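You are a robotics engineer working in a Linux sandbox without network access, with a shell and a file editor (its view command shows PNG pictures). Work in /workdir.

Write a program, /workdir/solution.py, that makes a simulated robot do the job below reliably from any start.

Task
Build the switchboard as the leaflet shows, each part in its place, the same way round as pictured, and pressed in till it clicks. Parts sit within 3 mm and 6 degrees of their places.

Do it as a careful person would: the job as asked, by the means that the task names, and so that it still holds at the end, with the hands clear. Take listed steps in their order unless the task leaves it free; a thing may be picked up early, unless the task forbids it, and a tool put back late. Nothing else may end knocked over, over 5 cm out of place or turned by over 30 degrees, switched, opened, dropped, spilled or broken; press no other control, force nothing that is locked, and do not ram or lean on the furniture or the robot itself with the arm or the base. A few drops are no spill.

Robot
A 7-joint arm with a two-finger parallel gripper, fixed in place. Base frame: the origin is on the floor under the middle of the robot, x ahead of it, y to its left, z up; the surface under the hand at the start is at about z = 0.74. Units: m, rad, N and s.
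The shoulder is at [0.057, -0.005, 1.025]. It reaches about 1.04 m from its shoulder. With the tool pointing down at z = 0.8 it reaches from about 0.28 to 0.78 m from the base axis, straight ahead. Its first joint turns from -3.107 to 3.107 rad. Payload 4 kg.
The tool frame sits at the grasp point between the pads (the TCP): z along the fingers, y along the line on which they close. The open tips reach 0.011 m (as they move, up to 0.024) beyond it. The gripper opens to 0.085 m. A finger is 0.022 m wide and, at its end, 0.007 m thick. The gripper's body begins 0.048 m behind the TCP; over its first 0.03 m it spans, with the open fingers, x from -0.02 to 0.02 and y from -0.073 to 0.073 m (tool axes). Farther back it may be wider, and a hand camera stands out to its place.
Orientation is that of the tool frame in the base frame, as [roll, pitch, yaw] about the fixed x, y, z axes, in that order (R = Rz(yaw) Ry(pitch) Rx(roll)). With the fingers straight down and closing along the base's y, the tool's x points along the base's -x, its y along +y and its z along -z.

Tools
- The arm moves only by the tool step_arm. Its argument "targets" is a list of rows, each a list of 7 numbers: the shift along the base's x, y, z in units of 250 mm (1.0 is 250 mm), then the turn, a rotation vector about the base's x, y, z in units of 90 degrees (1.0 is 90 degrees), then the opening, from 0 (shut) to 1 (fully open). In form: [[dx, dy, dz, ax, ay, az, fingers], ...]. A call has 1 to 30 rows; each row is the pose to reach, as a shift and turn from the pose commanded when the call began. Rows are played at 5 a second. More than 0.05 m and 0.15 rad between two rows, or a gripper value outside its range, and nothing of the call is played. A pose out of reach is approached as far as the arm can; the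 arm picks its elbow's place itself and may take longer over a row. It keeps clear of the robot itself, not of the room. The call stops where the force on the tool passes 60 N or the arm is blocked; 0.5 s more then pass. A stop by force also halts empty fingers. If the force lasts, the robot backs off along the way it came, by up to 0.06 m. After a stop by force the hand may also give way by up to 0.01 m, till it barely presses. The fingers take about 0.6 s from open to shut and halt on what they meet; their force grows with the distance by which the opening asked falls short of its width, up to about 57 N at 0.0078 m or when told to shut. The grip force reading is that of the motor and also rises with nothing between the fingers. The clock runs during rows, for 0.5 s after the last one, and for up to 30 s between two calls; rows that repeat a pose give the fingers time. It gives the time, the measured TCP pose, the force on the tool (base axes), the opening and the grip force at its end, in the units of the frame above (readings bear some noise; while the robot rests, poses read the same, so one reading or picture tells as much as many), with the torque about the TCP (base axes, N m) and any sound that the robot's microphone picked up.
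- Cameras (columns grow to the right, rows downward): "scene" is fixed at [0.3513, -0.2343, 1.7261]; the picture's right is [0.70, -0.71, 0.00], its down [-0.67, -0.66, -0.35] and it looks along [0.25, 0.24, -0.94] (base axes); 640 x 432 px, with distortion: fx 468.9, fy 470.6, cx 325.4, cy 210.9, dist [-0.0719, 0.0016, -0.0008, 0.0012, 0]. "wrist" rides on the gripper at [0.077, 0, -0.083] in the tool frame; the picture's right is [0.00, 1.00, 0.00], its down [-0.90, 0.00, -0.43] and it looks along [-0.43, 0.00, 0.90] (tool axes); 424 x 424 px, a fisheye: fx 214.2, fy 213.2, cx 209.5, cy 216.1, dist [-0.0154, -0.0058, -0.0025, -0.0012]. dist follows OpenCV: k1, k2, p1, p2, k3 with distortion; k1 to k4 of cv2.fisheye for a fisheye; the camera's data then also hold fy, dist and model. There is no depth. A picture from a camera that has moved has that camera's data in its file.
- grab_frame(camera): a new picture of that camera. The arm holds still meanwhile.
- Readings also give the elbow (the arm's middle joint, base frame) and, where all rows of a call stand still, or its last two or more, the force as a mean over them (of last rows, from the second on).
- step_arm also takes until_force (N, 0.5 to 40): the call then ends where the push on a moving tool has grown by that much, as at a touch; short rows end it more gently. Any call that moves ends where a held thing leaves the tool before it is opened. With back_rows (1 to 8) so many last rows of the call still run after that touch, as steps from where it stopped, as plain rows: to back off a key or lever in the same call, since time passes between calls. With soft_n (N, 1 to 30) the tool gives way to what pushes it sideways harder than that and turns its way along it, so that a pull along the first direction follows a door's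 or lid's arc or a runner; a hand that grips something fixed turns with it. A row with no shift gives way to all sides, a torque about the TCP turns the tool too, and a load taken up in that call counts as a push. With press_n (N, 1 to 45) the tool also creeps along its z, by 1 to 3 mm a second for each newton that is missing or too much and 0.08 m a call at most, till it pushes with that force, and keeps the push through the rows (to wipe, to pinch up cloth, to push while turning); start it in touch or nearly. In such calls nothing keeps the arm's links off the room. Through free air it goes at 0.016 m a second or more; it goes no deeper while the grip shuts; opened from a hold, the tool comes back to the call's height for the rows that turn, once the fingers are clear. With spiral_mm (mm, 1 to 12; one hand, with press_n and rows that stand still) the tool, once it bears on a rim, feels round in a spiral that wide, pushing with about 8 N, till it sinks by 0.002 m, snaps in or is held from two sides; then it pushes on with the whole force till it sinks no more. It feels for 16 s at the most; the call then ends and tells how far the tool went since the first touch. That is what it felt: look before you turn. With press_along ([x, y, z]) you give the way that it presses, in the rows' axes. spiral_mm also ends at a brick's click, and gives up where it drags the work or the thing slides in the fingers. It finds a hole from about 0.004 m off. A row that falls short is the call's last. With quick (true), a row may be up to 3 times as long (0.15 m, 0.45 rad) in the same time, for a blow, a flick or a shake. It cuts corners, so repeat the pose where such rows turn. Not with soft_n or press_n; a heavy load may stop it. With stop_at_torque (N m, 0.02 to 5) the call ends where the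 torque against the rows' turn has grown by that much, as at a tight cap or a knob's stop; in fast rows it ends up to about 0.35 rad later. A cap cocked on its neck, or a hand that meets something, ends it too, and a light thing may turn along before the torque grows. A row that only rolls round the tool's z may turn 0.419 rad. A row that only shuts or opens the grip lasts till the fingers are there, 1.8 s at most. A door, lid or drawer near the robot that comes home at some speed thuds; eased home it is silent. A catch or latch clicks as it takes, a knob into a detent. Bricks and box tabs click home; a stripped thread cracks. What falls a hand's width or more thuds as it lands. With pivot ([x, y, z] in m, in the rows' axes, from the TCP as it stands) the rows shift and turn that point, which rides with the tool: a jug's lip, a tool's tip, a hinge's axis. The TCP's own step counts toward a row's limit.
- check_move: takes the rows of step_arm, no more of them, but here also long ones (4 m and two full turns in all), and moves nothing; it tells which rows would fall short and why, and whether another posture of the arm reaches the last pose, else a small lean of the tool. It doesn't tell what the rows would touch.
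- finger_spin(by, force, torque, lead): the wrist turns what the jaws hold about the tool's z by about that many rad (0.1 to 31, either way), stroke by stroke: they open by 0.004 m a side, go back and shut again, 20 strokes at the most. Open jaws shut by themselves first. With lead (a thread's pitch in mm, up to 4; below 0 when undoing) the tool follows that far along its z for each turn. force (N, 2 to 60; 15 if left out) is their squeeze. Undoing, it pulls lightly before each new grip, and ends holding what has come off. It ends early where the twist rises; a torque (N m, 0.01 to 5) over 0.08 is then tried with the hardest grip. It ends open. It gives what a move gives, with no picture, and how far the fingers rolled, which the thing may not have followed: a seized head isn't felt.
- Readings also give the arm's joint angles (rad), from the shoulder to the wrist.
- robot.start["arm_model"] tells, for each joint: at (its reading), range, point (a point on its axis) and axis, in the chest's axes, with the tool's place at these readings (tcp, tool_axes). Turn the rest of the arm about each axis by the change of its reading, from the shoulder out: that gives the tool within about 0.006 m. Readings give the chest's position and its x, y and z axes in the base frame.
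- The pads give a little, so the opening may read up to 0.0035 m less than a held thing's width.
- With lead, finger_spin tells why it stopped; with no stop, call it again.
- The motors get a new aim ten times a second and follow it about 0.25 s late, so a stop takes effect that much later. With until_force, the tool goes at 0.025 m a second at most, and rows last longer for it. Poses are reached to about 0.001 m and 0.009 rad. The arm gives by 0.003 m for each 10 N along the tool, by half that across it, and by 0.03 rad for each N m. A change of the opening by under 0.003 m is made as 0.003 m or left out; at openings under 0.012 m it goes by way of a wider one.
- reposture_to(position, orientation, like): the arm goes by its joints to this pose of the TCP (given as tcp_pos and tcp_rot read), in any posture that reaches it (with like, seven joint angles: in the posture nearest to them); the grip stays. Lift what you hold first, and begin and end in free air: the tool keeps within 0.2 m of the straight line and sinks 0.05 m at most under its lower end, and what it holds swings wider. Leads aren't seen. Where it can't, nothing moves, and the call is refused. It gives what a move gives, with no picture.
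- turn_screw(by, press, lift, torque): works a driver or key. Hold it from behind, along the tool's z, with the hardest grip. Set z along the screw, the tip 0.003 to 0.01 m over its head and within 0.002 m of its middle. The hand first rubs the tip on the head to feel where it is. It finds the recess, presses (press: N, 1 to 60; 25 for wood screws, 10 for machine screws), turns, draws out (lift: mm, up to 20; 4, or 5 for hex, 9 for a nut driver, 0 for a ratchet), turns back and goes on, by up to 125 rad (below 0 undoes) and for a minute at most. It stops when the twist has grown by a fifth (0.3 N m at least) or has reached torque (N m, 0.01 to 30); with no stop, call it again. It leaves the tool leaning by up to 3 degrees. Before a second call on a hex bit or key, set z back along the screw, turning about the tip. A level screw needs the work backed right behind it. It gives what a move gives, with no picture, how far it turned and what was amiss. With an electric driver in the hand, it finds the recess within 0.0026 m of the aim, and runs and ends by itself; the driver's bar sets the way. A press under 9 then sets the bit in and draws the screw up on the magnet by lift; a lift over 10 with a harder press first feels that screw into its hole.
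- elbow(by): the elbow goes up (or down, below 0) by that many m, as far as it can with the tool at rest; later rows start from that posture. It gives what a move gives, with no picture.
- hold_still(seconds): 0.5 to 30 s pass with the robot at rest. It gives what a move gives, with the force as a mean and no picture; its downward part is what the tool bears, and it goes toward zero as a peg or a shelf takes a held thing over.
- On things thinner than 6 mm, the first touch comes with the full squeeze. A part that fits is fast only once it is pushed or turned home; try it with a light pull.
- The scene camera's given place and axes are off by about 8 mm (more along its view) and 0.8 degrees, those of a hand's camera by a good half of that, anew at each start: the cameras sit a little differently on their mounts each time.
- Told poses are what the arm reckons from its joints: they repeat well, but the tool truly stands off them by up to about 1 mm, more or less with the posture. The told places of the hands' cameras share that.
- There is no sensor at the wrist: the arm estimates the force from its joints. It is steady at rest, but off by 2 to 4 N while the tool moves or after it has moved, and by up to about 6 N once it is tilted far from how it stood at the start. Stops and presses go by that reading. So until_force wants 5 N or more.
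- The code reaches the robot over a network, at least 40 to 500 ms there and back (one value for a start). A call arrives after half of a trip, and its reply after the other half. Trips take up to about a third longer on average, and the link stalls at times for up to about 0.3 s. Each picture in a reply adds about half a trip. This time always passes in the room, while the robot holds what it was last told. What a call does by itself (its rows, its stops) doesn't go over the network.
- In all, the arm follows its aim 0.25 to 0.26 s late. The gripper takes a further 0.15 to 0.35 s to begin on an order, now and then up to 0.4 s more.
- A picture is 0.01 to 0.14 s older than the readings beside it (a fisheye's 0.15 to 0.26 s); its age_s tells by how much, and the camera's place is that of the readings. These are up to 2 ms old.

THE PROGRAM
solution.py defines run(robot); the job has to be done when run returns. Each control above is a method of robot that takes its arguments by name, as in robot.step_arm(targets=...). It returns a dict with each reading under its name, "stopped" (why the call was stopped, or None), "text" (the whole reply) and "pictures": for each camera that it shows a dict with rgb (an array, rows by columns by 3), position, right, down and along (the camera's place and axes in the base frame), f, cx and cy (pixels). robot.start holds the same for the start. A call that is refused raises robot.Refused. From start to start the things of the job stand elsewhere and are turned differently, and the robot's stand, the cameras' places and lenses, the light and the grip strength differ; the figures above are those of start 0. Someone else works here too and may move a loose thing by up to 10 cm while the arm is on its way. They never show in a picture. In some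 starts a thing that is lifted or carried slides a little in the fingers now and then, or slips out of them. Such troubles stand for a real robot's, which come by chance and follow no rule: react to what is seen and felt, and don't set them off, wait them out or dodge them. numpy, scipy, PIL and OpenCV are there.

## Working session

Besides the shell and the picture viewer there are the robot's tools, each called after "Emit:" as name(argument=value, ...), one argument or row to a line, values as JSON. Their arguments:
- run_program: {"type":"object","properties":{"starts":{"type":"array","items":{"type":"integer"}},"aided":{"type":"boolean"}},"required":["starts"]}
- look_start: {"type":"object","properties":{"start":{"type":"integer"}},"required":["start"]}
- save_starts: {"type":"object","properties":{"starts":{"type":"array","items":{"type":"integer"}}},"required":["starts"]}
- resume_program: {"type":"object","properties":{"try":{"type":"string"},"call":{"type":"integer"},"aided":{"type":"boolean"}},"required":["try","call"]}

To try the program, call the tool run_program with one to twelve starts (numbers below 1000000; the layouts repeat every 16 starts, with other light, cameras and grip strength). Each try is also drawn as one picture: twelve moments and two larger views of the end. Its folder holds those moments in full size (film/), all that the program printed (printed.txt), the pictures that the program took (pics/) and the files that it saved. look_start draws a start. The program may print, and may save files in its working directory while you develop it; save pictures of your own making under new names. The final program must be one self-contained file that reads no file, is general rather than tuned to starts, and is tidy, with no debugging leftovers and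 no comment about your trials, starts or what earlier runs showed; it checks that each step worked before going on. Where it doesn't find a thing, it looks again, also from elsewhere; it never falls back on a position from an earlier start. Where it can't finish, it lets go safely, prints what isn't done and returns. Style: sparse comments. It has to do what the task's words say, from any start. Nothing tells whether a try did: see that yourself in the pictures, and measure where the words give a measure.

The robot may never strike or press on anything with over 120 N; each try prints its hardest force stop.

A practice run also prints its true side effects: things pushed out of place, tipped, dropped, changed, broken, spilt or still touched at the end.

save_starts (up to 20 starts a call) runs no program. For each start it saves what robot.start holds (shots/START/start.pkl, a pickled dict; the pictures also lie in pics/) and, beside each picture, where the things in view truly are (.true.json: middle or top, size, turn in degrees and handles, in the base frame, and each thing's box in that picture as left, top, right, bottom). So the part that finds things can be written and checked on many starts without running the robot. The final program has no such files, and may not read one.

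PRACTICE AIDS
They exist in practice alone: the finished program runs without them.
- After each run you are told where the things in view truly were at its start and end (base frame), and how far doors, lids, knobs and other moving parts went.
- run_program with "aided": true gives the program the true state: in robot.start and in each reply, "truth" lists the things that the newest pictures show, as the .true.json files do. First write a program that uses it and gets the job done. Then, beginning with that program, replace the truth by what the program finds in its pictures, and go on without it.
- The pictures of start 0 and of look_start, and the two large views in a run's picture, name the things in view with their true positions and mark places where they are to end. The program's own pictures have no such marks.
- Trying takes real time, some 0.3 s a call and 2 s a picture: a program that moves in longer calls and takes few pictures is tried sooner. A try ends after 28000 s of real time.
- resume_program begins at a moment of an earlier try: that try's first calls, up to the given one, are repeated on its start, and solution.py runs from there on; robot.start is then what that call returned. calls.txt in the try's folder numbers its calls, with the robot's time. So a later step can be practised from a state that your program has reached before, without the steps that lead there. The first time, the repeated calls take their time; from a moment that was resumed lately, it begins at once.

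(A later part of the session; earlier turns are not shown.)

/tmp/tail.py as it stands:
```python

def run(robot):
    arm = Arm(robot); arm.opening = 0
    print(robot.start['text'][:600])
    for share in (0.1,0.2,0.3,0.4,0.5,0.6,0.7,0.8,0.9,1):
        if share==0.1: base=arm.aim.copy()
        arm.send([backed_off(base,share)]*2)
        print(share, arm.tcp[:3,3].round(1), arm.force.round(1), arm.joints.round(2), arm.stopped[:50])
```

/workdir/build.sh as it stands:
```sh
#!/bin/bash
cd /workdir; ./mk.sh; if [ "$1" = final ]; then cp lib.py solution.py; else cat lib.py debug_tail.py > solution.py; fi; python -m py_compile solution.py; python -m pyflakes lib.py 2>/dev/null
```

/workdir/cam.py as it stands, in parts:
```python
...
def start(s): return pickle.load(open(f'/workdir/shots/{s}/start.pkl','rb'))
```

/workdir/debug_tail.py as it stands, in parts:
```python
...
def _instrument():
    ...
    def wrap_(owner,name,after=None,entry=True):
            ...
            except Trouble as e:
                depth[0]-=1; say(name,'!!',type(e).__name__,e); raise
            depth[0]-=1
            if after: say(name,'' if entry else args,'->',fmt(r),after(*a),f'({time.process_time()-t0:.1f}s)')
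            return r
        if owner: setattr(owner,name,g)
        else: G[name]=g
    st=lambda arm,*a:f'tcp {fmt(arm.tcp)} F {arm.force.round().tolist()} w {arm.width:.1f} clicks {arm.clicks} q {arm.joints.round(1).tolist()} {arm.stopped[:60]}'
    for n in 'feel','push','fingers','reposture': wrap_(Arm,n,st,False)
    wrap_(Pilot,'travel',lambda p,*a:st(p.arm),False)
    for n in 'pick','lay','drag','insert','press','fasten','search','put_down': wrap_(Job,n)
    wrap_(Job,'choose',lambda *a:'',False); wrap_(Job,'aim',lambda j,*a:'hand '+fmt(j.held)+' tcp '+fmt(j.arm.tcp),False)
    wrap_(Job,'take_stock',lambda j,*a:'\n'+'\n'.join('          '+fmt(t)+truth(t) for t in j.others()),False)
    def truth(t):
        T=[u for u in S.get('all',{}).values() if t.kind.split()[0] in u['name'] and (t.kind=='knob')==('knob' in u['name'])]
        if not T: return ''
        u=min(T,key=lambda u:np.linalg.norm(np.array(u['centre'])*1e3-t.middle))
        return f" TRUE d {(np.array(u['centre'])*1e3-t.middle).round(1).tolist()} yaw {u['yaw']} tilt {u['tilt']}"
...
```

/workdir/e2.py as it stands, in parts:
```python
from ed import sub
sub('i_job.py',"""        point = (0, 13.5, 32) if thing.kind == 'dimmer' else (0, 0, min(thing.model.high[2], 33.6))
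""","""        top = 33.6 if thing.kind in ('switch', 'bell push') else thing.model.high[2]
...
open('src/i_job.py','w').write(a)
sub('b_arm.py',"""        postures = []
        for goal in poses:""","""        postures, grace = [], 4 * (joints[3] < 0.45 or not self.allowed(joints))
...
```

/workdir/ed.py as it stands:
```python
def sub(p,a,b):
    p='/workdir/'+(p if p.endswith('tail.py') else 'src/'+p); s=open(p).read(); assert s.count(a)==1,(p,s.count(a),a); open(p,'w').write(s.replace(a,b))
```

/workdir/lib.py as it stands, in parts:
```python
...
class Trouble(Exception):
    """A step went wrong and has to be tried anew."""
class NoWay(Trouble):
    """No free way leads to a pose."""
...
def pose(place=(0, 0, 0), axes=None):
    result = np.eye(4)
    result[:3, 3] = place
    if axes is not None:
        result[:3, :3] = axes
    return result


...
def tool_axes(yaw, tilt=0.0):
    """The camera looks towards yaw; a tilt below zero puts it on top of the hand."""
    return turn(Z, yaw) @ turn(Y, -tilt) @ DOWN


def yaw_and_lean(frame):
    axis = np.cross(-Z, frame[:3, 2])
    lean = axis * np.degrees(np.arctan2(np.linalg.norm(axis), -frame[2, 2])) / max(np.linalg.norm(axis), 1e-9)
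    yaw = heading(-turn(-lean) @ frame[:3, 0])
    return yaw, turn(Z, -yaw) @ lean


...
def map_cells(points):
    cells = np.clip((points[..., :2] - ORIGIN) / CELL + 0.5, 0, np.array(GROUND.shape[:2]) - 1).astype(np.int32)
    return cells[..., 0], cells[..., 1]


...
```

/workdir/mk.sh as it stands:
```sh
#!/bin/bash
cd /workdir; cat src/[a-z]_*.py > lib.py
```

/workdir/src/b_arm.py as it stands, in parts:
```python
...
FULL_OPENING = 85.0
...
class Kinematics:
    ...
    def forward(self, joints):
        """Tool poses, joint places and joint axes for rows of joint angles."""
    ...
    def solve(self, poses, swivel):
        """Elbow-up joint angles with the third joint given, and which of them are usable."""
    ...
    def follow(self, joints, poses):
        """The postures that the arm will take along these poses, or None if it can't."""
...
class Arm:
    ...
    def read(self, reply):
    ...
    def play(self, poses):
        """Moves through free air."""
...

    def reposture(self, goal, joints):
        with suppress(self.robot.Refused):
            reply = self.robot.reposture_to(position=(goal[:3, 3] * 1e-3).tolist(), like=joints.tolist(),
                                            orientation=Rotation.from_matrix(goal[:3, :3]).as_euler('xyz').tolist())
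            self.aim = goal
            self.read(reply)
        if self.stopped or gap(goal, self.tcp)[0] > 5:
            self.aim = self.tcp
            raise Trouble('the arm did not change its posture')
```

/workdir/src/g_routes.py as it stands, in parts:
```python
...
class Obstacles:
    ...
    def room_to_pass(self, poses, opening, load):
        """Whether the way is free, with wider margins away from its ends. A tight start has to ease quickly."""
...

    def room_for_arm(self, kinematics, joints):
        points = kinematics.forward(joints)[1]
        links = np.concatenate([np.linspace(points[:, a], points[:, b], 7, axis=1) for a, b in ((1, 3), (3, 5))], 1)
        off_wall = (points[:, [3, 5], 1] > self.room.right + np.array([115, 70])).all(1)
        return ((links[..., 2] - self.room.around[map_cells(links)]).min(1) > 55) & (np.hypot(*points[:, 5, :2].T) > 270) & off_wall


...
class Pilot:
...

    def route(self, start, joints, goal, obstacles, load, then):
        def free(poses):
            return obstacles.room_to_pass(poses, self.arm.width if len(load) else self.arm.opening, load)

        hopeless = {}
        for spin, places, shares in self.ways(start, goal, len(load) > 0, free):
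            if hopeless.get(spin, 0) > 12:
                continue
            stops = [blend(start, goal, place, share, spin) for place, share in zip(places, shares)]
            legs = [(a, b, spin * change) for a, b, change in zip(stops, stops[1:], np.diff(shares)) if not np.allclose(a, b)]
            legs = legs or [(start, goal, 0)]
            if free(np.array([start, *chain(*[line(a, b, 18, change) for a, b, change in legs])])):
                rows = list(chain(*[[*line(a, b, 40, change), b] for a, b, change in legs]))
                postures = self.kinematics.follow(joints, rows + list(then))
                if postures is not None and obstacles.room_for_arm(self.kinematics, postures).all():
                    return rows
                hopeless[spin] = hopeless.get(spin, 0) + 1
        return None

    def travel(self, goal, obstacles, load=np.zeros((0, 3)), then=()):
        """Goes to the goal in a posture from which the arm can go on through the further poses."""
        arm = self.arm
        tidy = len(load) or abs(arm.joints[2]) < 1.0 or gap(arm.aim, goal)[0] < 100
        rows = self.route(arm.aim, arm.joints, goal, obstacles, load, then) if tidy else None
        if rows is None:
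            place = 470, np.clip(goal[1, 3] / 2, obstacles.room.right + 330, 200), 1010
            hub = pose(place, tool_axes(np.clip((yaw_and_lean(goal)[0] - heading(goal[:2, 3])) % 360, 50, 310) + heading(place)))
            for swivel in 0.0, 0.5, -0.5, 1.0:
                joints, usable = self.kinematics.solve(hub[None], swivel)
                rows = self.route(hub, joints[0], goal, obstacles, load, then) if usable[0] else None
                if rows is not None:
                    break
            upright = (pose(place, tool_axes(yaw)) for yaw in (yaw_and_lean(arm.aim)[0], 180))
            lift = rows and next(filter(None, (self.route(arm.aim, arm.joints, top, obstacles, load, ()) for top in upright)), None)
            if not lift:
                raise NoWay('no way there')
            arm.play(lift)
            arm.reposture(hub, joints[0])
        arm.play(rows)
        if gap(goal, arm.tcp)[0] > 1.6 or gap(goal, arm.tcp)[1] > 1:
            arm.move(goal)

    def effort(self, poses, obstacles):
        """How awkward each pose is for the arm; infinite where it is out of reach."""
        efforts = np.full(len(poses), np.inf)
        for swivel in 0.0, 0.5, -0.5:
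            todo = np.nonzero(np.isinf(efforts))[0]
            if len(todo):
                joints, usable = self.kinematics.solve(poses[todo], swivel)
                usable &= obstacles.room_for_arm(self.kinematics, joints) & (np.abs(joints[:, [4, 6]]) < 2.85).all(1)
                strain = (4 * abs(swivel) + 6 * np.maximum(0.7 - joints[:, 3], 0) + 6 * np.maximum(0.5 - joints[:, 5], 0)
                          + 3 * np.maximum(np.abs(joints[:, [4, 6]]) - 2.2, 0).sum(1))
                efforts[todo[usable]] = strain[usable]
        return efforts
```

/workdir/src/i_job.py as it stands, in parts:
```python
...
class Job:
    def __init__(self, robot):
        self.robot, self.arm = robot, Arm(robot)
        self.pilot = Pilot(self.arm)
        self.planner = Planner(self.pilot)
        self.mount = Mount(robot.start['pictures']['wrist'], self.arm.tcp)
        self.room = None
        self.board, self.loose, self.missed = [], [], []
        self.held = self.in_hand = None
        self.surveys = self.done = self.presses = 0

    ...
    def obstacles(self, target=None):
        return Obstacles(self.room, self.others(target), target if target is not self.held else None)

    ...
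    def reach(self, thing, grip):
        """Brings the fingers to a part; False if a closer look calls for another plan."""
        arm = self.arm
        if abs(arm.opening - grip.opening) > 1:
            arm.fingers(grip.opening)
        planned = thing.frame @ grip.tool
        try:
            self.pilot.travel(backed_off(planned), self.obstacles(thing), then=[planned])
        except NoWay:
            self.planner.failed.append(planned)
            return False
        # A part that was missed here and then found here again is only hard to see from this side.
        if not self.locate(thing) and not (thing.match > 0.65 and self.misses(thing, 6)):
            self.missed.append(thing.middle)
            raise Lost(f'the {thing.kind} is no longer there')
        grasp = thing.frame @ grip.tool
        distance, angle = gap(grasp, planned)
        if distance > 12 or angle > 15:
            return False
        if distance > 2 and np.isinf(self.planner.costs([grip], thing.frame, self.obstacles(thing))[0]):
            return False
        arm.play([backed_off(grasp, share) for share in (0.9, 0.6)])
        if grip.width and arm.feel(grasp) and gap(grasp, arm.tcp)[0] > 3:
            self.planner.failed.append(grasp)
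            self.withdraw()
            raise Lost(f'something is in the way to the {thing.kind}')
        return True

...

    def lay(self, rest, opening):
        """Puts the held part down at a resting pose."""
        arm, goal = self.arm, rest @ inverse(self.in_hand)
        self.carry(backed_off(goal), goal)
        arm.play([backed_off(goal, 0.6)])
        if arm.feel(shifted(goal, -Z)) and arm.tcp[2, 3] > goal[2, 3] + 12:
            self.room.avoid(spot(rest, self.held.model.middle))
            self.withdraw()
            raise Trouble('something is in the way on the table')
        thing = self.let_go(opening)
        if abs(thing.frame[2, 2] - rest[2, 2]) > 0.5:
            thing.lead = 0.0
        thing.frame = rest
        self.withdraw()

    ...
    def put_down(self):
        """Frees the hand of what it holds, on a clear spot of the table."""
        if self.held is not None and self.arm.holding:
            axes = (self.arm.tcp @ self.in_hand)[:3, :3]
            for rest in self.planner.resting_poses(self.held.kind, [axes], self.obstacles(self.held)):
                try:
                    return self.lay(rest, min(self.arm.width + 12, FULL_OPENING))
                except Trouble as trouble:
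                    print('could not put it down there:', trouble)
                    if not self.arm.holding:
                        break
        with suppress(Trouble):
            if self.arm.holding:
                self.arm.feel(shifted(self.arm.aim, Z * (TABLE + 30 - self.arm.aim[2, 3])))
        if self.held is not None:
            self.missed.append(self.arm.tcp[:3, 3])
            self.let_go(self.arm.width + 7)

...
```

```bash
cd /workdir; rm -rf src_033; cp -r src src_033; python - <<'EOF'
from ed import sub
sub('b_arm.py','''    def reposture(self, goal, joints):
''','''    def lift_elbow(self):
        """Swings a sagging elbow back up, as far as the wrist's joints allow."""
        for share in 0.25, 0.5, 0.75:
            (joints,), (usable,) = self.kinematics.solve(self.tcp[None], share * self.joints[2])
            now, then = self.kinematics.forward(np.array([self.joints, joints]))[1][:, 3, 2]
            if usable and then > now + 5 and np.abs(joints - self.joints).max() < 1.6 and np.abs(joints[[4, 6]]).max() < 2.6:
                with suppress(self.robot.Refused):
                    self.read(self.robot.elbow(by=(then - now) * 1e-3))
                return

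    def reposture(self, goal, joints):
''')
sub('g_routes.py','''    def room_for_arm(self, kinematics, joints):
        points = kinematics.forward(joints)[1]
''','''    def room_for_arm(self, kinematics, joints):
        """How much more than their margins the links keep off the room, the robot's base and the side wall."""
        points = kinematics.forward(joints)[1]
''')
sub('g_routes.py','''        off_wall = (points[:, [3, 5], 1] > self.room.right + np.array([115, 70])).all(1)
        return ((links[..., 2] - self.room.around[map_cells(links)]).min(1) > 55) & (np.hypot(*points[:, 5, :2].T) > 270) & off_wall
''','''        return np.c_[links[..., 2] - self.room.around[map_cells(links)] - 55, np.hypot(*points[:, 5, :2].T) - 270,
                     points[:, [3, 5], 1] - self.room.right - [115, 70]].min(1)
''')
sub('g_routes.py','''    def route(self, start, joints, goal, obstacles, load, then):
        def free(poses):
            return obstacles.room_to_pass(poses, self.arm.width if len(load) else self.arm.opening, load)
''','''    def route(self, start, joints, goal, obstacles, load, then=()):
        """Rows that lead to the goal, or None. Without joint angles only the hand's way is checked."""
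        def free(poses):
            return obstacles.room_to_pass(poses, self.arm.width if len(load) else self.arm.opening, load)

        def suits_arm(rows):
            postures = self.kinematics.follow(joints, rows + list(then))
            if postures is None:
                return False
            slack = obstacles.room_for_arm(self.kinematics, np.vstack([joints, postures]))
            return slack[1:].min() > np.clip(slack[0] - 8, -40, 0) and slack[len(rows):].min() > 0
''')
sub('g_routes.py','''                postures = self.kinematics.follow(joints, rows + list(then))
                if postures is not None and obstacles.room_for_arm(self.kinematics, postures).all():
                    return rows
''','''                if joints is None or suits_arm(rows):
                    return rows
''')
sub('g_routes.py','''        arm = self.arm
        tidy = len(load)''','''        arm = self.arm
        if abs(arm.joints[2]) > 0.8:
            arm.lift_elbow()
        tidy = len(load)''')
sub('g_routes.py','''            upright = (pose(place, tool_axes(yaw)) for yaw in (yaw_and_lean(arm.aim)[0], 180))
            lift = rows and next(filter(None, (self.route(arm.aim, arm.joints, top, obstacles, load, ()) for top in upright)), None)
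            if not lift:
                raise NoWay('no way there')
            arm.play(lift)
            arm.reposture(hub, joints[0])
''','''            else:
                raise NoWay('no way there')
            self.rise_to(place, obstacles, load)
            arm.reposture(hub, joints[0])
''')
sub('g_routes.py','''    def travel(self, goal, obstacles, load''','''    def rise_to(self, place, obstacles, load):
        """Brings the hand upright to a place in free air, in whatever posture."""
        arm = self.arm
        for joints, yaw in product((arm.joints, None), (yaw_and_lean(arm.aim)[0], 180)):
            if rows := self.route(arm.aim, joints, pose(place, tool_axes(yaw)), obstacles, load):
                arm.play(rows)
                break
        if np.linalg.norm(arm.tcp[:3, 3] - place) > 60:
            raise NoWay('no way out of here')

    def travel(self, goal, obstacles, load''')
sub('g_routes.py','''usable &= obstacles.room_for_arm(self.kinematics, joints) & (np''','''usable &= (obstacles.room_for_arm(self.kinematics, joints) > 0) & (np''')
sub('i_job.py','''            self.planner.failed.append(planned)
            return False
''','''            self.planner.failed.append(planned)
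            self.dead_ends += 1
            if self.dead_ends % 4:
                return False
            raise
''')
sub('i_job.py','self.surveys = self.done = self.presses = 0','self.surveys = self.done = self.presses = self.dead_ends = 0')
sub('i_job.py','''    def lay(self, rest, opening):
        """Puts the held part down at a resting pose."""
''','''    def lay(self, rest, opening, leeway=12):
        """Puts the held part down at a resting pose, unless it touches too early by more than the leeway."""
''')
sub('i_job.py','goal[2, 3] + 12:\n            self.room.avoid','goal[2, 3] + leeway:\n            self.room.avoid')
sub('i_job.py',"raise Trouble('something is in the way on the table')","raise Trouble('the part touched something too early')")
sub('i_job.py','return self.lay(rest, min(self.arm.width + 12, FULL_OPENING))','return self.lay(rest, min(self.arm.width + 12, FULL_OPENING), 30)')
sub('debug_tail.py',"'feel','push','fingers','reposture'","'feel','push','fingers','reposture','lift_elbow'")
sub('debug_tail.py',"    wrap_(Pilot,'travel',","    wrap_(Pilot,'rise_to',lambda p,*a:st(p.arm),False); wrap_(Pilot,'travel',")
EOF
./build.sh; sed -n '/def route/,/def effort/p' src/g_routes.py
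python - <<'EOF'
from dev import *
import cam
class Rb:
    class Refused(Exception): pass
    def elbow(self,by): print('elbow',by,type(by)); raise self.Refused
rob=Rb(); rob.start=cam.start(14); a=Arm(rob)
a.joints=np.array([-0.503, 1.229, -1.103, 1.618, 0.248, 1.168, 1.84]); a.tcp=pose((396.5,202.2,839.2),Rotation.from_euler('xyz',[-3.138, -0.873, 2.358]).as_matrix())
print(a.kinematics.forward(a.joints[None])[1][0,3]); a.lift_elbow()
for s in (-1.1,-0.86,-0.55,-0.27,0): j,u=a.kinematics.solve(a.tcp[None],s); print(j,u,a.kinematics.forward(j)[1][0,3])
EOF
```

```text
    def route(self, start, joints, goal, obstacles, load, then=()):
        """Rows that lead to the goal, or None. Without joint angles only the hand's way is checked."""
        def free(poses):
            return obstacles.room_to_pass(poses, self.arm.width if len(load) else self.arm.opening, load)

        def suits_arm(rows):
            postures = self.kinematics.follow(joints, rows + list(then))
            if postures is None:
                return False
            slack = obstacles.room_for_arm(self.kinematics, np.vstack([joints, postures]))
            return slack[1:].min() > np.clip(slack[0] - 8, -40, 0) and slack[len(rows):].min() > 0

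        hopeless = {}
        for spin, places, shares in self.ways(start, goal, len(load) > 0, free):
            if hopeless.get(spin, 0) > 12:
                continue
            stops = [blend(start, goal, place, share, spin) for place, share in zip(places, shares)]
            legs = [(a, b, spin * change) for a, b, change in zip(stops, stops[1:], np.diff(shares)) if not np.allclose(a, b)]
            legs = legs or [(start, goal, 0)]
            if free(np.array([start, *chain(*[line(a, b, 18, change) for a, b, change in legs])])):
                rows = list(chain(*[[*line(a, b, 40, change), b] for a, b, change in legs]))
                if joints is None or suits_arm(rows):
                    return rows
                hopeless[spin] = hopeless.get(spin, 0) + 1
        return None

    def rise_to(self, place, obstacles, load):
        """Brings the hand upright to a place in free air, in whatever posture."""
        arm = self.arm
        for joints, yaw in product((arm.joints, None), (yaw_and_lean(arm.aim)[0], 180)):
            if rows := self.route(arm.aim, joints, pose(place, tool_axes(yaw)), obstacles, load):
                arm.play(rows)
                break
        if np.linalg.norm(arm.tcp[:3, 3] - place) > 60:
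            raise NoWay('no way out of here')

    def travel(self, goal, obstacles, load=np.zeros((0, 3)), then=()):
        """Goes to the goal in a posture from which the arm can go on through the further poses."""
        arm = self.arm
        if abs(arm.joints[2]) > 0.8:
            arm.lift_elbow()
        tidy = len(load) or abs(arm.joints[2]) < 1.0 or gap(arm.aim, goal)[0] < 100
        rows = self.route(arm.aim, arm.joints, goal, obstacles, load, then) if tidy else None
        if rows is None:
            place = 470, np.clip(goal[1, 3] / 2, obstacles.room.right + 330, 200), 1010
            hub = pose(place, tool_axes(np.clip((yaw_and_lean(goal)[0] - heading(goal[:2, 3])) % 360, 50, 310) + heading(place)))
            for swivel in 0.0, 0.5, -0.5, 1.0:
                joints, usable = self.kinematics.solve(hub[None], swivel)
                rows = self.route(hub, joints[0], goal, obstacles, load, then) if usable[0] else None
                if rows is not None:
                    break
            else:
                raise NoWay('no way there')
            self.rise_to(place, obstacles, load)
            arm.reposture(hub, joints[0])
        arm.play(rows)
        if gap(goal, arm.tcp)[0] > 1.6 or gap(goal, arm.tcp)[1] > 1:
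            arm.move(goal)

    def effort(self, poses, obstacles):
[ 401.46 -197.77 1171.21]
elbow 0.11509954305282076 <class 'numpy.float64'>
[[-0.5   1.23 -1.1   1.62  0.24  1.17  1.84]] [ True] [ 401.62 -197.13 1171.68]
[[-0.41  1.09 -0.86  1.62  0.    1.14  2.07]] [ True] [ 397.3  -155.31 1222.82]
[[-0.26  0.97 -0.55  1.63 -0.27  1.18  2.33]] [ True] [ 391.82  -94.05 1265.88]
[[-0.1   0.9  -0.27  1.64 -0.47  1.25  2.52]] [ True] [ 387.27  -37.49 1286.59]
[[ 0.07  0.88  0.    1.64 -0.63  1.34  2.67]] [ True] [ 383.26   16.6  1293.61]
```

```bash
cd /workdir; python - <<'EOF'
from ed import sub
sub('b_arm.py','by=(then - now) * 1e-3','by=float(then - now) * 1e-3')
EOF
./build.sh
```

```text
(no output)
```

Emit:
run_program(
  starts=[1006,1000,73,74,75,76,77,79],
  aided=true,
)

```text
start 1006: the program ran to its end; ended at 1289 s after 636 calls; force stops 0; side effects: none; picture: runs/036_start1006/film.png
truly, at the start (base frame, m): module frame middle [0.464, 0.047, 0.75], turned -171.0 degrees; light switch module middle [0.775, 0.441, 0.751], turned -45.0 degrees; light switch module middle [0.737, 0.27, 0.751], turned 111.0 degrees; light switch module middle [0.753, 0.048, 0.751], turned 54.0 degrees; light switch module middle [0.847, -0.215, 0.751], turned 121.0 degrees; fan dimmer module middle [0.702, -0.132, 0.761], turned -57.0 degrees; pilot lamp module middle [0.704, 0.334, 0.751], turned 168.0 degrees; fuse module middle [0.74, 0.109, 0.751], turned 124.0 degrees; bell push module middle [0.696, -0.027, 0.751], turned -168.0 degrees; light switch module middle [0.677, 0.084, 0.751], turned -90.0 degrees; socket module middle [0.743, 0.183, 0.756], turned -86.0 degrees; dimmer knob middle [0.735, -0.209, 0.747], turned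 -9.0 degrees; cover plate middle [0.497, -0.178, 0.754], turned 71.0 degrees; plate rest middle [0.572, 0.04, 0.745], turned -90.0 degrees; inlet elbow middle [0.517, 0.432, 0.77], turned -90.0 degrees
truly, at the end (base frame, m): module frame middle [0.575, 0.25, 0.781], turned -90.0 degrees; light switch module middle [0.539, 0.239, 0.783], turned -90.0 degrees; light switch module middle [0.611, 0.262, 0.783], turned -91.0 degrees; light switch module middle [0.611, 0.284, 0.783], turned -90.0 degrees; light switch module middle [0.611, 0.239, 0.783], turned -90.0 degrees; fan dimmer module middle [0.611, 0.205, 0.786], turned -90.0 degrees; pilot lamp module middle [0.539, 0.306, 0.782], turned -90.0 degrees; fuse module middle [0.539, 0.284, 0.782], turned 90.0 degrees; bell push module middle [0.539, 0.261, 0.783], turned -90.0 degrees; light switch module middle [0.611, 0.307, 0.783], turned -90.0 degrees; socket module middle [0.539, 0.205, 0.781], turned -90.0 degrees; dimmer knob middle [0.611, 0.205, 0.805], turned -175.0 degrees; cover plate middle [0.575, 0.25, 0.789], turned -90.0 degrees; plate rest middle [0.572, 0.04, 0.745], turned -90.0 degrees; plate rest middle [0.549, -0.168, 0.745], turned -92.0 degrees
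frame: clicked in
switch: clicked in
switch: clicked in
switch: clicked in
switch: clicked in
dimmer: clicked in
bell push: clicked in
fuse: clicked in
lamp: clicked in
socket: clicked in
switch: clicked in
trying again: the grip on the cover failed
cover: clicked in
knob: clicked in
robot 1289s real 1314s cpu 99s pics 105 rss 267

start 1000: the program ran to its end; ended at 1527 s after 792 calls; force stops 0; side effects: none; picture: runs/036_start1000/film.png
truly, at the start (base frame, m): module frame middle [0.51, 0.015, 0.752], turned -164.0 degrees; light switch module middle [0.727, 0.337, 0.751], turned -122.0 degrees; light switch module middle [0.736, 0.171, 0.757], turned -70.0 degrees; light switch module middle [0.745, -0.122, 0.751], turned 37.0 degrees; light switch module middle [0.871, -0.216, 0.751], turned -73.0 degrees; fan dimmer module middle [0.675, -0.141, 0.761], turned -154.0 degrees; pilot lamp module middle [0.715, 0.238, 0.757], turned -59.0 degrees; fuse module middle [0.736, 0.036, 0.757], turned -87.0 degrees; bell push module middle [0.713, -0.045, 0.757], turned -93.0 degrees; light switch module middle [0.788, -0.302, 0.751], turned 94.0 degrees; socket module middle [0.727, 0.109, 0.756], turned -72.0 degrees; dimmer knob middle [0.701, -0.311, 0.747], turned 6.0 degrees; cover plate middle [0.52, -0.214, 0.754], turned -85.0 degrees; plate rest middle [0.52, -0.214, 0.745], turned -85.0 degrees; plate rest middle [0.572, -0.01, 0.745], turned -90.0 degrees
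truly, at the end (base frame, m): module frame middle [0.575, 0.2, 0.781], turned -90.0 degrees; light switch module middle [0.611, 0.211, 0.783], turned -90.0 degrees; light switch module middle [0.611, 0.234, 0.783], turned -90.0 degrees; light switch module middle [0.611, 0.256, 0.783], turned -90.0 degrees; light switch module middle [0.373, 0.175, 0.756], turned -162.0 degrees; fan dimmer module middle [0.611, 0.155, 0.786], turned 90.0 degrees; pilot lamp module middle [0.539, 0.256, 0.782], turned 90.0 degrees; fuse module middle [0.539, 0.234, 0.782], turned -90.0 degrees; bell push module middle [0.539, 0.211, 0.783], turned -90.0 degrees; light switch module middle [0.611, 0.189, 0.783], turned -90.0 degrees; socket module middle [0.539, 0.155, 0.781], turned -90.0 degrees; dimmer knob middle [0.701, -0.311, 0.747], turned 6.0 degrees; cover plate middle [0.52, -0.214, 0.754], turned -85.0 degrees; inlet elbow middle [0.517, 0.382, 0.77], turned -90.0 degrees; filter spout middle [0.623, 0.373, 0.828], turned -90.0 degrees; fitting stand middle [0.585, 0.373, 0.752], turned -90.0 degrees
frame: clicked in
switch: clicked in
switch: clicked in
switch: clicked in
switch: clicked in
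dimmer: clicked in
trying again: the grip on the bell push failed
bell push: clicked in
fuse: clicked in
lamp: clicked in
socket: clicked in
trying again: the part left the fingers
trying again: the switch is out of reach
trying again: the switch is out of reach
trying again: the switch is out of reach
trying again: the switch is out of reach
trying again: the switch is out of reach
trying again: the switch is out of reach
trying again: the switch is out of reach
trying again: the switch is out of reach
too many searches
robot 1527s real 1516s cpu 259s pics 237 rss 381

start 73: the program ran to its end; ended at 1497 s after 638 calls; force stops 1, the hardest at 60 N; side effects: none; picture: runs/036_start73/film.png
truly, at the start (base frame, m): module frame middle [0.554, 0.005, 0.754], turned -91.0 degrees; light switch module middle [0.76, 0.019, 0.751], turned -173.0 degrees; light switch module middle [0.712, 0.294, 0.751], turned 149.0 degrees; light switch module middle [0.715, 0.076, 0.751], turned -89.0 degrees; light switch module middle [0.735, -0.223, 0.757], turned -53.0 degrees; fan dimmer module middle [0.74, -0.119, 0.761], turned -69.0 degrees; pilot lamp module middle [0.698, 0.216, 0.751], turned -84.0 degrees; fuse module middle [0.719, 0.129, 0.751], turned 90.0 degrees; bell push module middle [0.759, -0.307, 0.751], turned 167.0 degrees; light switch module middle [0.68, -0.005, 0.751], turned 177.0 degrees; socket module middle [0.8, 0.376, 0.756], turned -148.0 degrees; dimmer knob middle [0.633, -0.292, 0.747], turned 23.0 degrees; cover plate middle [0.428, -0.216, 0.753], turned 179.0 degrees; plate rest middle [0.509, -0.224, 0.745], turned -104.0 degrees; plate rest middle [0.554, 0.005, 0.745], turned -91.0 degrees
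truly, at the end (base frame, m): light switch module middle [0.611, 0.212, 0.783], turned -90.0 degrees; light switch module middle [0.539, 0.189, 0.783], turned -90.0 degrees; light switch module middle [0.611, 0.234, 0.783], turned -90.0 degrees; light switch module middle [0.611, 0.189, 0.783], turned -90.0 degrees; fan dimmer module middle [0.611, 0.155, 0.786], turned 90.0 degrees; pilot lamp module middle [0.539, 0.256, 0.782], turned 90.0 degrees; fuse module middle [0.539, 0.234, 0.782], turned 90.0 degrees; bell push module middle [0.539, 0.211, 0.783], turned -91.0 degrees; light switch module middle [0.611, 0.257, 0.783], turned -90.0 degrees; socket module middle [0.539, 0.155, 0.781], turned -90.0 degrees; dimmer knob middle [0.611, 0.155, 0.805], turned -122.0 degrees; cover plate middle [0.575, 0.2, 0.789], turned 90.0 degrees; plate rest middle [0.554, 0.005, 0.745], turned -91.0 degrees; plate rest middle [0.509, -0.224, 0.745], turned -104.0 degrees; inlet elbow middle [0.517, 0.382, 0.77], turned -90.0 degrees
frame: clicked in
switch: clicked in
switch: clicked in
trying again: the grip on the switch failed
switch: clicked in
switch: clicked in
dimmer: clicked in
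bell push: clicked in
fuse: clicked in
lamp: clicked in
socket: clicked in
switch: clicked in
cover: clicked in
knob: clicked in
robot 1496s real 1466s cpu 117s pics 103 rss 266

start 74: the program ran to its end; ended at 1597 s after 830 calls; force stops 1, the hardest at 60 N; side effects: none; picture: runs/036_start74/film.png
truly, at the start (base frame, m): module frame middle [0.549, -0.009, 0.754], turned -87.0 degrees; light switch module middle [0.715, 0.306, 0.751], turned -76.0 degrees; light switch module middle [0.626, 0.315, 0.751], turned 103.0 degrees; light switch module middle [0.73, 0.006, 0.751], turned -177.0 degrees; light switch module middle [0.9, -0.208, 0.751], turned 170.0 degrees; fan dimmer module middle [0.711, 0.175, 0.761], turned 130.0 degrees; pilot lamp module middle [0.805, 0.409, 0.751], turned -138.0 degrees; fuse module middle [0.728, -0.271, 0.751], turned -7.0 degrees; bell push module middle [0.665, -0.023, 0.751], turned 2.0 degrees; light switch module middle [0.688, -0.155, 0.751], turned 131.0 degrees; socket module middle [0.699, 0.083, 0.756], turned -174.0 degrees; dimmer knob middle [0.784, -0.207, 0.747], turned 139.0 degrees; cover plate middle [0.545, -0.223, 0.754], turned -95.0 degrees; plate rest middle [0.549, -0.009, 0.745], turned -87.0 degrees; plate rest middle [0.545, -0.223, 0.745], turned -95.0 degrees
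truly, at the end (base frame, m): light switch module middle [0.611, 0.189, 0.783], turned -90.0 degrees; light switch module middle [0.611, 0.256, 0.783], turned -90.0 degrees; light switch module middle [0.611, 0.211, 0.783], turned -90.0 degrees; light switch module middle [0.539, 0.189, 0.783], turned -90.0 degrees; fan dimmer module middle [0.611, 0.155, 0.786], turned 90.0 degrees; pilot lamp module middle [0.539, 0.256, 0.782], turned 90.0 degrees; fuse module middle [0.539, 0.234, 0.782], turned 90.0 degrees; bell push module middle [0.539, 0.211, 0.783], turned -90.0 degrees; light switch module middle [0.611, 0.234, 0.783], turned -90.0 degrees; socket module middle [0.539, 0.155, 0.781], turned -90.0 degrees; dimmer knob middle [0.611, 0.155, 0.805], turned -84.0 degrees; cover plate middle [0.575, 0.2, 0.789], turned 90.0 degrees; plate rest middle [0.549, -0.009, 0.745], turned -87.0 degrees; plate rest middle [0.545, -0.223, 0.745], turned -95.0 degrees; inlet elbow middle [0.517, 0.382, 0.77], turned -90.0 degrees
frame: clicked in
switch: clicked in
trying again: the part left the fingers
switch: clicked in
switch: clicked in
trying again: the part left the fingers
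switch: clicked in
dimmer: clicked in
bell push: clicked in
fuse: clicked in
lamp: clicked in
socket: clicked in
switch: clicked in
trying again: the part left the fingers
trying again: the part left the fingers
cover: clicked in
knob: clicked in
robot 1597s real 1600s cpu 164s pics 173 rss 482

start 75: the program ran to its end; ended at 1189 s after 586 calls; force stops 1, the hardest at 60 N; side effects: none; picture: runs/036_start75/film.png
truly, at the start (base frame, m): module frame middle [0.559, 0.002, 0.754], turned 94.0 degrees; light switch module middle [0.766, 0.337, 0.751], turned -150.0 degrees; light switch module middle [0.719, 0.21, 0.751], turned 116.0 degrees; light switch module middle [0.76, 0.007, 0.751], turned -178.0 degrees; light switch module middle [0.691, -0.084, 0.751], turned 47.0 degrees; fan dimmer module middle [0.683, -0.172, 0.761], turned -85.0 degrees; pilot lamp module middle [0.738, 0.272, 0.751], turned -99.0 degrees; fuse module middle [0.727, 0.059, 0.757], turned -80.0 degrees; bell push module middle [0.69, -0.009, 0.751], turned 111.0 degrees; light switch module middle [0.692, -0.253, 0.751], turned 35.0 degrees; socket module middle [0.714, 0.12, 0.756], turned 137.0 degrees; dimmer knob middle [0.832, -0.212, 0.747], turned -47.0 degrees; cover plate middle [0.445, -0.233, 0.749], turned 146.0 degrees; plate rest middle [0.572, -0.01, 0.745], turned -90.0 degrees; inlet elbow middle [0.517, 0.382, 0.77], turned -90.0 degrees; fitting stand middle [0.585, 0.373, 0.752], turned -90.0 degrees
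truly, at the end (base frame, m): module frame middle [0.575, 0.2, 0.781], turned -90.0 degrees; light switch module middle [0.539, 0.189, 0.783], turned -90.0 degrees; light switch module middle [0.611, 0.212, 0.783], turned -90.0 degrees; light switch module middle [0.611, 0.189, 0.783], turned -90.0 degrees; light switch module middle [0.611, 0.257, 0.783], turned -89.0 degrees; fan dimmer module middle [0.611, 0.155, 0.786], turned -90.0 degrees; pilot lamp module middle [0.539, 0.256, 0.782], turned -89.0 degrees; fuse module middle [0.539, 0.234, 0.782], turned -90.0 degrees; bell push module middle [0.539, 0.211, 0.783], turned -90.0 degrees; light switch module middle [0.611, 0.234, 0.783], turned -90.0 degrees; socket module middle [0.539, 0.155, 0.781], turned -90.0 degrees; dimmer knob middle [0.611, 0.155, 0.805], turned 37.0 degrees; cover plate middle [0.575, 0.2, 0.789], turned 90.0 degrees; plate rest middle [0.572, -0.01, 0.745], turned -90.0 degrees; plate rest middle [0.572, -0.22, 0.745], turned -90.0 degrees; inlet elbow middle [0.517, 0.382, 0.77], turned -90.0 degrees
frame: clicked in
switch: clicked in
switch: clicked in
switch: clicked in
switch: clicked in
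dimmer: clicked in
bell push: clicked in
fuse: clicked in
lamp: clicked in
socket: clicked in
switch: clicked in
cover: clicked in
knob: clicked in
robot 1189s real 1242s cpu 89s pics 85 rss 347

start 76: the program ran to its end; ended at 1330 s after 707 calls; force stops 3, the hardest at 60 N; side effects: none; picture: runs/036_start76/film.png
truly, at the start (base frame, m): module frame middle [0.549, -0.083, 0.752], turned 86.0 degrees; light switch module middle [0.743, 0.057, 0.751], turned 162.0 degrees; light switch module middle [0.792, 0.224, 0.751], turned -44.0 degrees; light switch module middle [0.749, -0.121, 0.751], turned 69.0 degrees; light switch module middle [0.798, -0.3, 0.751], turned -173.0 degrees; fan dimmer module middle [0.688, -0.24, 0.761], turned 26.0 degrees; pilot lamp module middle [0.733, 0.127, 0.751], turned 61.0 degrees; fuse module middle [0.729, -0.058, 0.757], turned -101.0 degrees; bell push module middle [0.685, -0.152, 0.751], turned 128.0 degrees; light switch module middle [0.708, -0.314, 0.751], turned -15.0 degrees; socket module middle [0.677, 0.035, 0.756], turned -82.0 degrees; dimmer knob middle [0.683, -0.378, 0.747], turned 3.0 degrees; cover plate middle [0.475, -0.325, 0.752], turned -1.0 degrees; plate rest middle [0.572, -0.32, 0.745], turned -90.0 degrees; plate rest middle [0.572, -0.11, 0.745], turned -90.0 degrees
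truly, at the end (base frame, m): module frame middle [0.575, 0.1, 0.781], turned -90.0 degrees; light switch module middle [0.611, 0.156, 0.783], turned -90.0 degrees; light switch module middle [0.539, 0.089, 0.783], turned -90.0 degrees; light switch module middle [0.611, 0.134, 0.783], turned -90.0 degrees; light switch module middle [0.611, 0.089, 0.783], turned -90.0 degrees; fan dimmer module middle [0.611, 0.055, 0.786], turned -90.0 degrees; pilot lamp module middle [0.539, 0.156, 0.782], turned -89.0 degrees; fuse module middle [0.539, 0.134, 0.782], turned -90.0 degrees; bell push module middle [0.539, 0.111, 0.783], turned -91.0 degrees; light switch module middle [0.611, 0.111, 0.783], turned -90.0 degrees; socket module middle [0.539, 0.055, 0.781], turned -90.0 degrees; dimmer knob middle [0.611, 0.055, 0.805], turned 76.0 degrees; cover plate middle [0.575, 0.1, 0.789], turned -90.0 degrees; plate rest middle [0.572, -0.11, 0.745], turned -90.0 degrees; inlet elbow middle [0.517, 0.282, 0.77], turned -90.0 degrees; filter spout middle [0.623, 0.273, 0.828], turned -90.0 degrees
frame: clicked in
switch: clicked in
switch: clicked in
switch: clicked in
trying again: the switch is no longer there
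switch: clicked in
dimmer: clicked in
bell push: clicked in
fuse: clicked in
lamp: clicked in
trying again: the part left the fingers
socket: clicked in
switch: clicked in
trying again: the part left the fingers
cover: clicked in
knob: clicked in
robot 1330s real 1374s cpu 142s pics 140 rss 285

start 77: the program ran to its end; ended at 984 s after 520 calls; force stops 1, the hardest at 60 N; side effects: none; picture: runs/036_start77/film.png
truly, at the start (base frame, m): module frame middle [0.469, -0.105, 0.751], turned -81.0 degrees; light switch module middle [0.763, 0.249, 0.751], turned 72.0 degrees; light switch module middle [0.729, 0.072, 0.751], turned -108.0 degrees; light switch module middle [0.705, -0.16, 0.757], turned -113.0 degrees; light switch module middle [0.7, -0.298, 0.757], turned -58.0 degrees; fan dimmer module middle [0.807, -0.406, 0.761], turned 0.0 degrees; pilot lamp module middle [0.699, 0.204, 0.751], turned -177.0 degrees; fuse module middle [0.731, -0.047, 0.757], turned -86.0 degrees; bell push module middle [0.698, 0.137, 0.751], turned 131.0 degrees; light switch module middle [0.682, -0.235, 0.751], turned -11.0 degrees; socket module middle [0.725, 0.006, 0.756], turned -86.0 degrees; dimmer knob middle [0.848, -0.312, 0.747], turned 140.0 degrees; cover plate middle [0.491, -0.333, 0.752], turned -103.0 degrees; inlet elbow middle [0.517, 0.282, 0.77], turned -90.0 degrees; filter housing middle [0.51, 0.359, 0.79], turned 90.0 degrees; filter spout middle [0.623, 0.273, 0.828], turned -90.0 degrees
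truly, at the end (base frame, m): module frame middle [0.575, 0.1, 0.781], turned -90.0 degrees; light switch module middle [0.539, 0.089, 0.783], turned -90.0 degrees; light switch module middle [0.611, 0.112, 0.783], turned -90.0 degrees; light switch module middle [0.611, 0.134, 0.783], turned -90.0 degrees; light switch module middle [0.611, 0.089, 0.783], turned -90.0 degrees; fan dimmer module middle [0.611, 0.055, 0.786], turned -90.0 degrees; pilot lamp module middle [0.539, 0.156, 0.782], turned -90.0 degrees; fuse module middle [0.539, 0.134, 0.782], turned -89.0 degrees; bell push module middle [0.539, 0.111, 0.783], turned -90.0 degrees; light switch module middle [0.611, 0.157, 0.783], turned -91.0 degrees; socket module middle [0.539, 0.055, 0.781], turned -90.0 degrees; dimmer knob middle [0.611, 0.055, 0.805], turned -20.0 degrees; cover plate middle [0.575, 0.1, 0.789], turned -90.0 degrees; plate rest middle [0.572, -0.11, 0.745], turned -90.0 degrees; inlet elbow middle [0.517, 0.282, 0.77], turned -90.0 degrees; filter spout middle [0.623, 0.273, 0.828], turned -90.0 degrees
frame: clicked in
switch: clicked in
switch: clicked in
switch: clicked in
switch: clicked in
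dimmer: clicked in
bell push: clicked in
fuse: clicked in
lamp: clicked in
socket: clicked in
switch: clicked in
cover: clicked in
knob: clicked in
robot 984s real 1078s cpu 84s pics 76 rss 308

start 79: the program ran to its end; ended at 1410 s after 660 calls; force stops 0; side effects: none; picture: runs/036_start79/film.png
truly, at the start (base frame, m): module frame middle [0.397, -0.015, 0.754], turned 84.0 degrees; light switch module middle [0.849, 0.307, 0.751], turned -102.0 degrees; light switch module middle [0.69, 0.301, 0.751], turned -106.0 degrees; light switch module middle [0.73, 0.053, 0.751], turned 12.0 degrees; light switch module middle [0.689, -0.279, 0.751], turned 139.0 degrees; fan dimmer module middle [0.687, -0.16, 0.761], turned -82.0 degrees; pilot lamp module middle [0.707, 0.229, 0.751], turned 71.0 degrees; fuse module middle [0.665, 0.085, 0.757], turned -76.0 degrees; bell push module middle [0.721, -0.034, 0.757], turned -90.0 degrees; light switch module middle [0.786, -0.23, 0.751], turned 108.0 degrees; socket module middle [0.639, 0.012, 0.756], turned -89.0 degrees; dimmer knob middle [0.851, -0.276, 0.747], turned 31.0 degrees; cover plate middle [0.477, -0.269, 0.75], turned 4.0 degrees; inlet elbow middle [0.517, 0.382, 0.77], turned -90.0 degrees; filter housing middle [0.51, 0.459, 0.79], turned 90.0 degrees; filter spout middle [0.623, 0.373, 0.828], turned -90.0 degrees
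truly, at the end (base frame, m): light switch module middle [0.539, 0.189, 0.783], turned -90.0 degrees; light switch module middle [0.611, 0.212, 0.783], turned -90.0 degrees; light switch module middle [0.611, 0.257, 0.783], turned -90.0 degrees; light switch module middle [0.611, 0.234, 0.783], turned -90.0 degrees; fan dimmer module middle [0.611, 0.155, 0.786], turned -90.0 degrees; pilot lamp module middle [0.539, 0.256, 0.782], turned 91.0 degrees; fuse module middle [0.539, 0.234, 0.782], turned -90.0 degrees; bell push module middle [0.539, 0.211, 0.783], turned -90.0 degrees; light switch module middle [0.611, 0.189, 0.783], turned -90.0 degrees; socket module middle [0.539, 0.155, 0.781], turned -90.0 degrees; dimmer knob middle [0.611, 0.155, 0.805], turned 127.0 degrees; cover plate middle [0.575, 0.2, 0.789], turned -90.0 degrees; plate rest middle [0.446, -0.004, 0.745], turned -89.0 degrees; plate rest middle [0.572, -0.22, 0.745], turned -90.0 degrees; inlet elbow middle [0.517, 0.382, 0.77], turned -90.0 degrees
trying again: the part left the fingers
frame: clicked in
switch: clicked in
switch: clicked in
switch: clicked in
switch: clicked in
dimmer: clicked in
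bell push: clicked in
fuse: clicked in
lamp: clicked in
socket: clicked in
switch: clicked in
trying again: the part left the fingers
cover: clicked in
knob: clicked in
robot 1410s real 1398s cpu 117s pics 122 rss 349
```

```bash
cd /workdir; grep -n "left the fingers" runs/036_start1000/trace.txt | head; awk '$1>930 && $1<1130' runs/036_start1000/trace.txt | cut -c1-200 | grep -v "travel.*-> None" | head -70
```

```text
442: 915.4  travel !! Trouble the part left the fingers
443: 915.4 insert !! Trouble the part left the fingers
 971.6  take_stock   -> None 
 971.6 choose  switch [539.1,189.3,765.9 y-90 l-0,0] -> <switch [363.4, 98.1, 757.5] up[0.0, 0.0, -1.0] yaw -162 m 0.77> <grip y w44.3 o58.3 c0.0> [374.0,176.0,775.0 y18 l0,0] False  (8.4s)
 971.6 pick  <switch [363.4, 98.1, 757.5] up[0.0, 0.0, -1.0] yaw -162 m 0.77> <grip y w44.3 o58.3 c0.0>
 992.8  fingers  58.3 -> None tcp [522.4,264.5,935.8 y-50 l-0,-20] F [-1.0, -1.0, 0.0] w 58.0 clicks 0 q [0.6, 0.6, -0.2, 1.4, 0.5, 1.2, 1.3]  (0.0s)
 998.1  refit <switch [363.4, 98.1, 757.5] up[0.0, 0.0, -1.0] yaw -162 m 0.00>   -> True <switch [364.6, 98.6, 757.5] up[0.0, 0.0, -1.0] yaw -159 m 0.74> pic 103 TRUE d [-0.6, -0.6, -1.5] yaw -161.0 t
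1001.9  feel  [367.4,99.6,765.7 y-159 l-0,-10] -> False tcp [366.9,100.1,765.9 y-159 l0,-10] F [-0.0, 0.0, 3.0] w 57.6 clicks 0 q [0.4, 0.6, 0.1, 2.1, -0.1, 0.6, 0.2]  (0.0s)
1001.9  refit <switch [364.6, 98.6, 757.5] up[0.0, 0.0, -1.0] yaw -159 m 0.00>   -> True <switch [363.8, 98.0, 757.5] up[0.0, 0.0, -1.0] yaw -162 m 0.76> pic 104 TRUE d [0.2, 0.0, -1.5] yaw -161.0 til
1004.3  fingers  0 -> None tcp [367.1,100.0,766.4 y-159 l0,-10] F [-0.0, 0.0, 3.0] w 44.8 clicks 0 q [0.4, 0.6, 0.1, 2.1, -0.1, 0.6, 0.2]  (0.0s)
1005.7 lay  [374.0,176.0,775.0 y18 l0,0] 58.3
1010.9  feel  [376.7,176.9,765.4 y-162 l0,-10] -> False tcp [376.4,176.9,766.2 y-162 l0,-10] F [-1.0, 1.0, 6.0] w 44.8 clicks 0 q [0.5, 0.7, 0.1, 2.0, -0.1, 0.7, -0.0]  (0.0s)
1012.3  fingers  58.3 -> None tcp [376.4,176.8,765.2 y-162 l0,-10] F [-1.0, 1.0, 3.0] w 58.0 clicks 0 q [0.5, 0.7, 0.1, 2.0, -0.1, 0.7, -0.0]  (0.0s)
1013.7 choose !! Lost the switch is out of reach
1013.7 put_down 
1013.7 search 
1019.1  fingers  85.0 -> None tcp [325.9,48.9,883.6 y-157 l0,10] F [0.0, 1.0, 1.0] w 85.3 clicks 0 q [0.3, 0.1, 0.2, 2.4, -0.1, 0.4, 0.4]  (0.0s)
1023.6  travel !! NoWay no way there
1027.8  travel !! NoWay no way there
1063.7   lift_elbow  -> None tcp [581.6,191.7,937.0 y130 l-0,25] F [-1.0, 1.0, 0.0] w 85.3 clicks 0 q [0.8, 0.6, 0.4, 1.4, 0.2, 1.0, -1.5]  (0.0s)
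1077.0  take_stock   -> None 
1077.0 choose !! Lost the switch is out of reach
1077.0 put_down 
1077.0 search 
1097.2  travel !! NoWay no way there
1101.4  travel !! NoWay no way there
```

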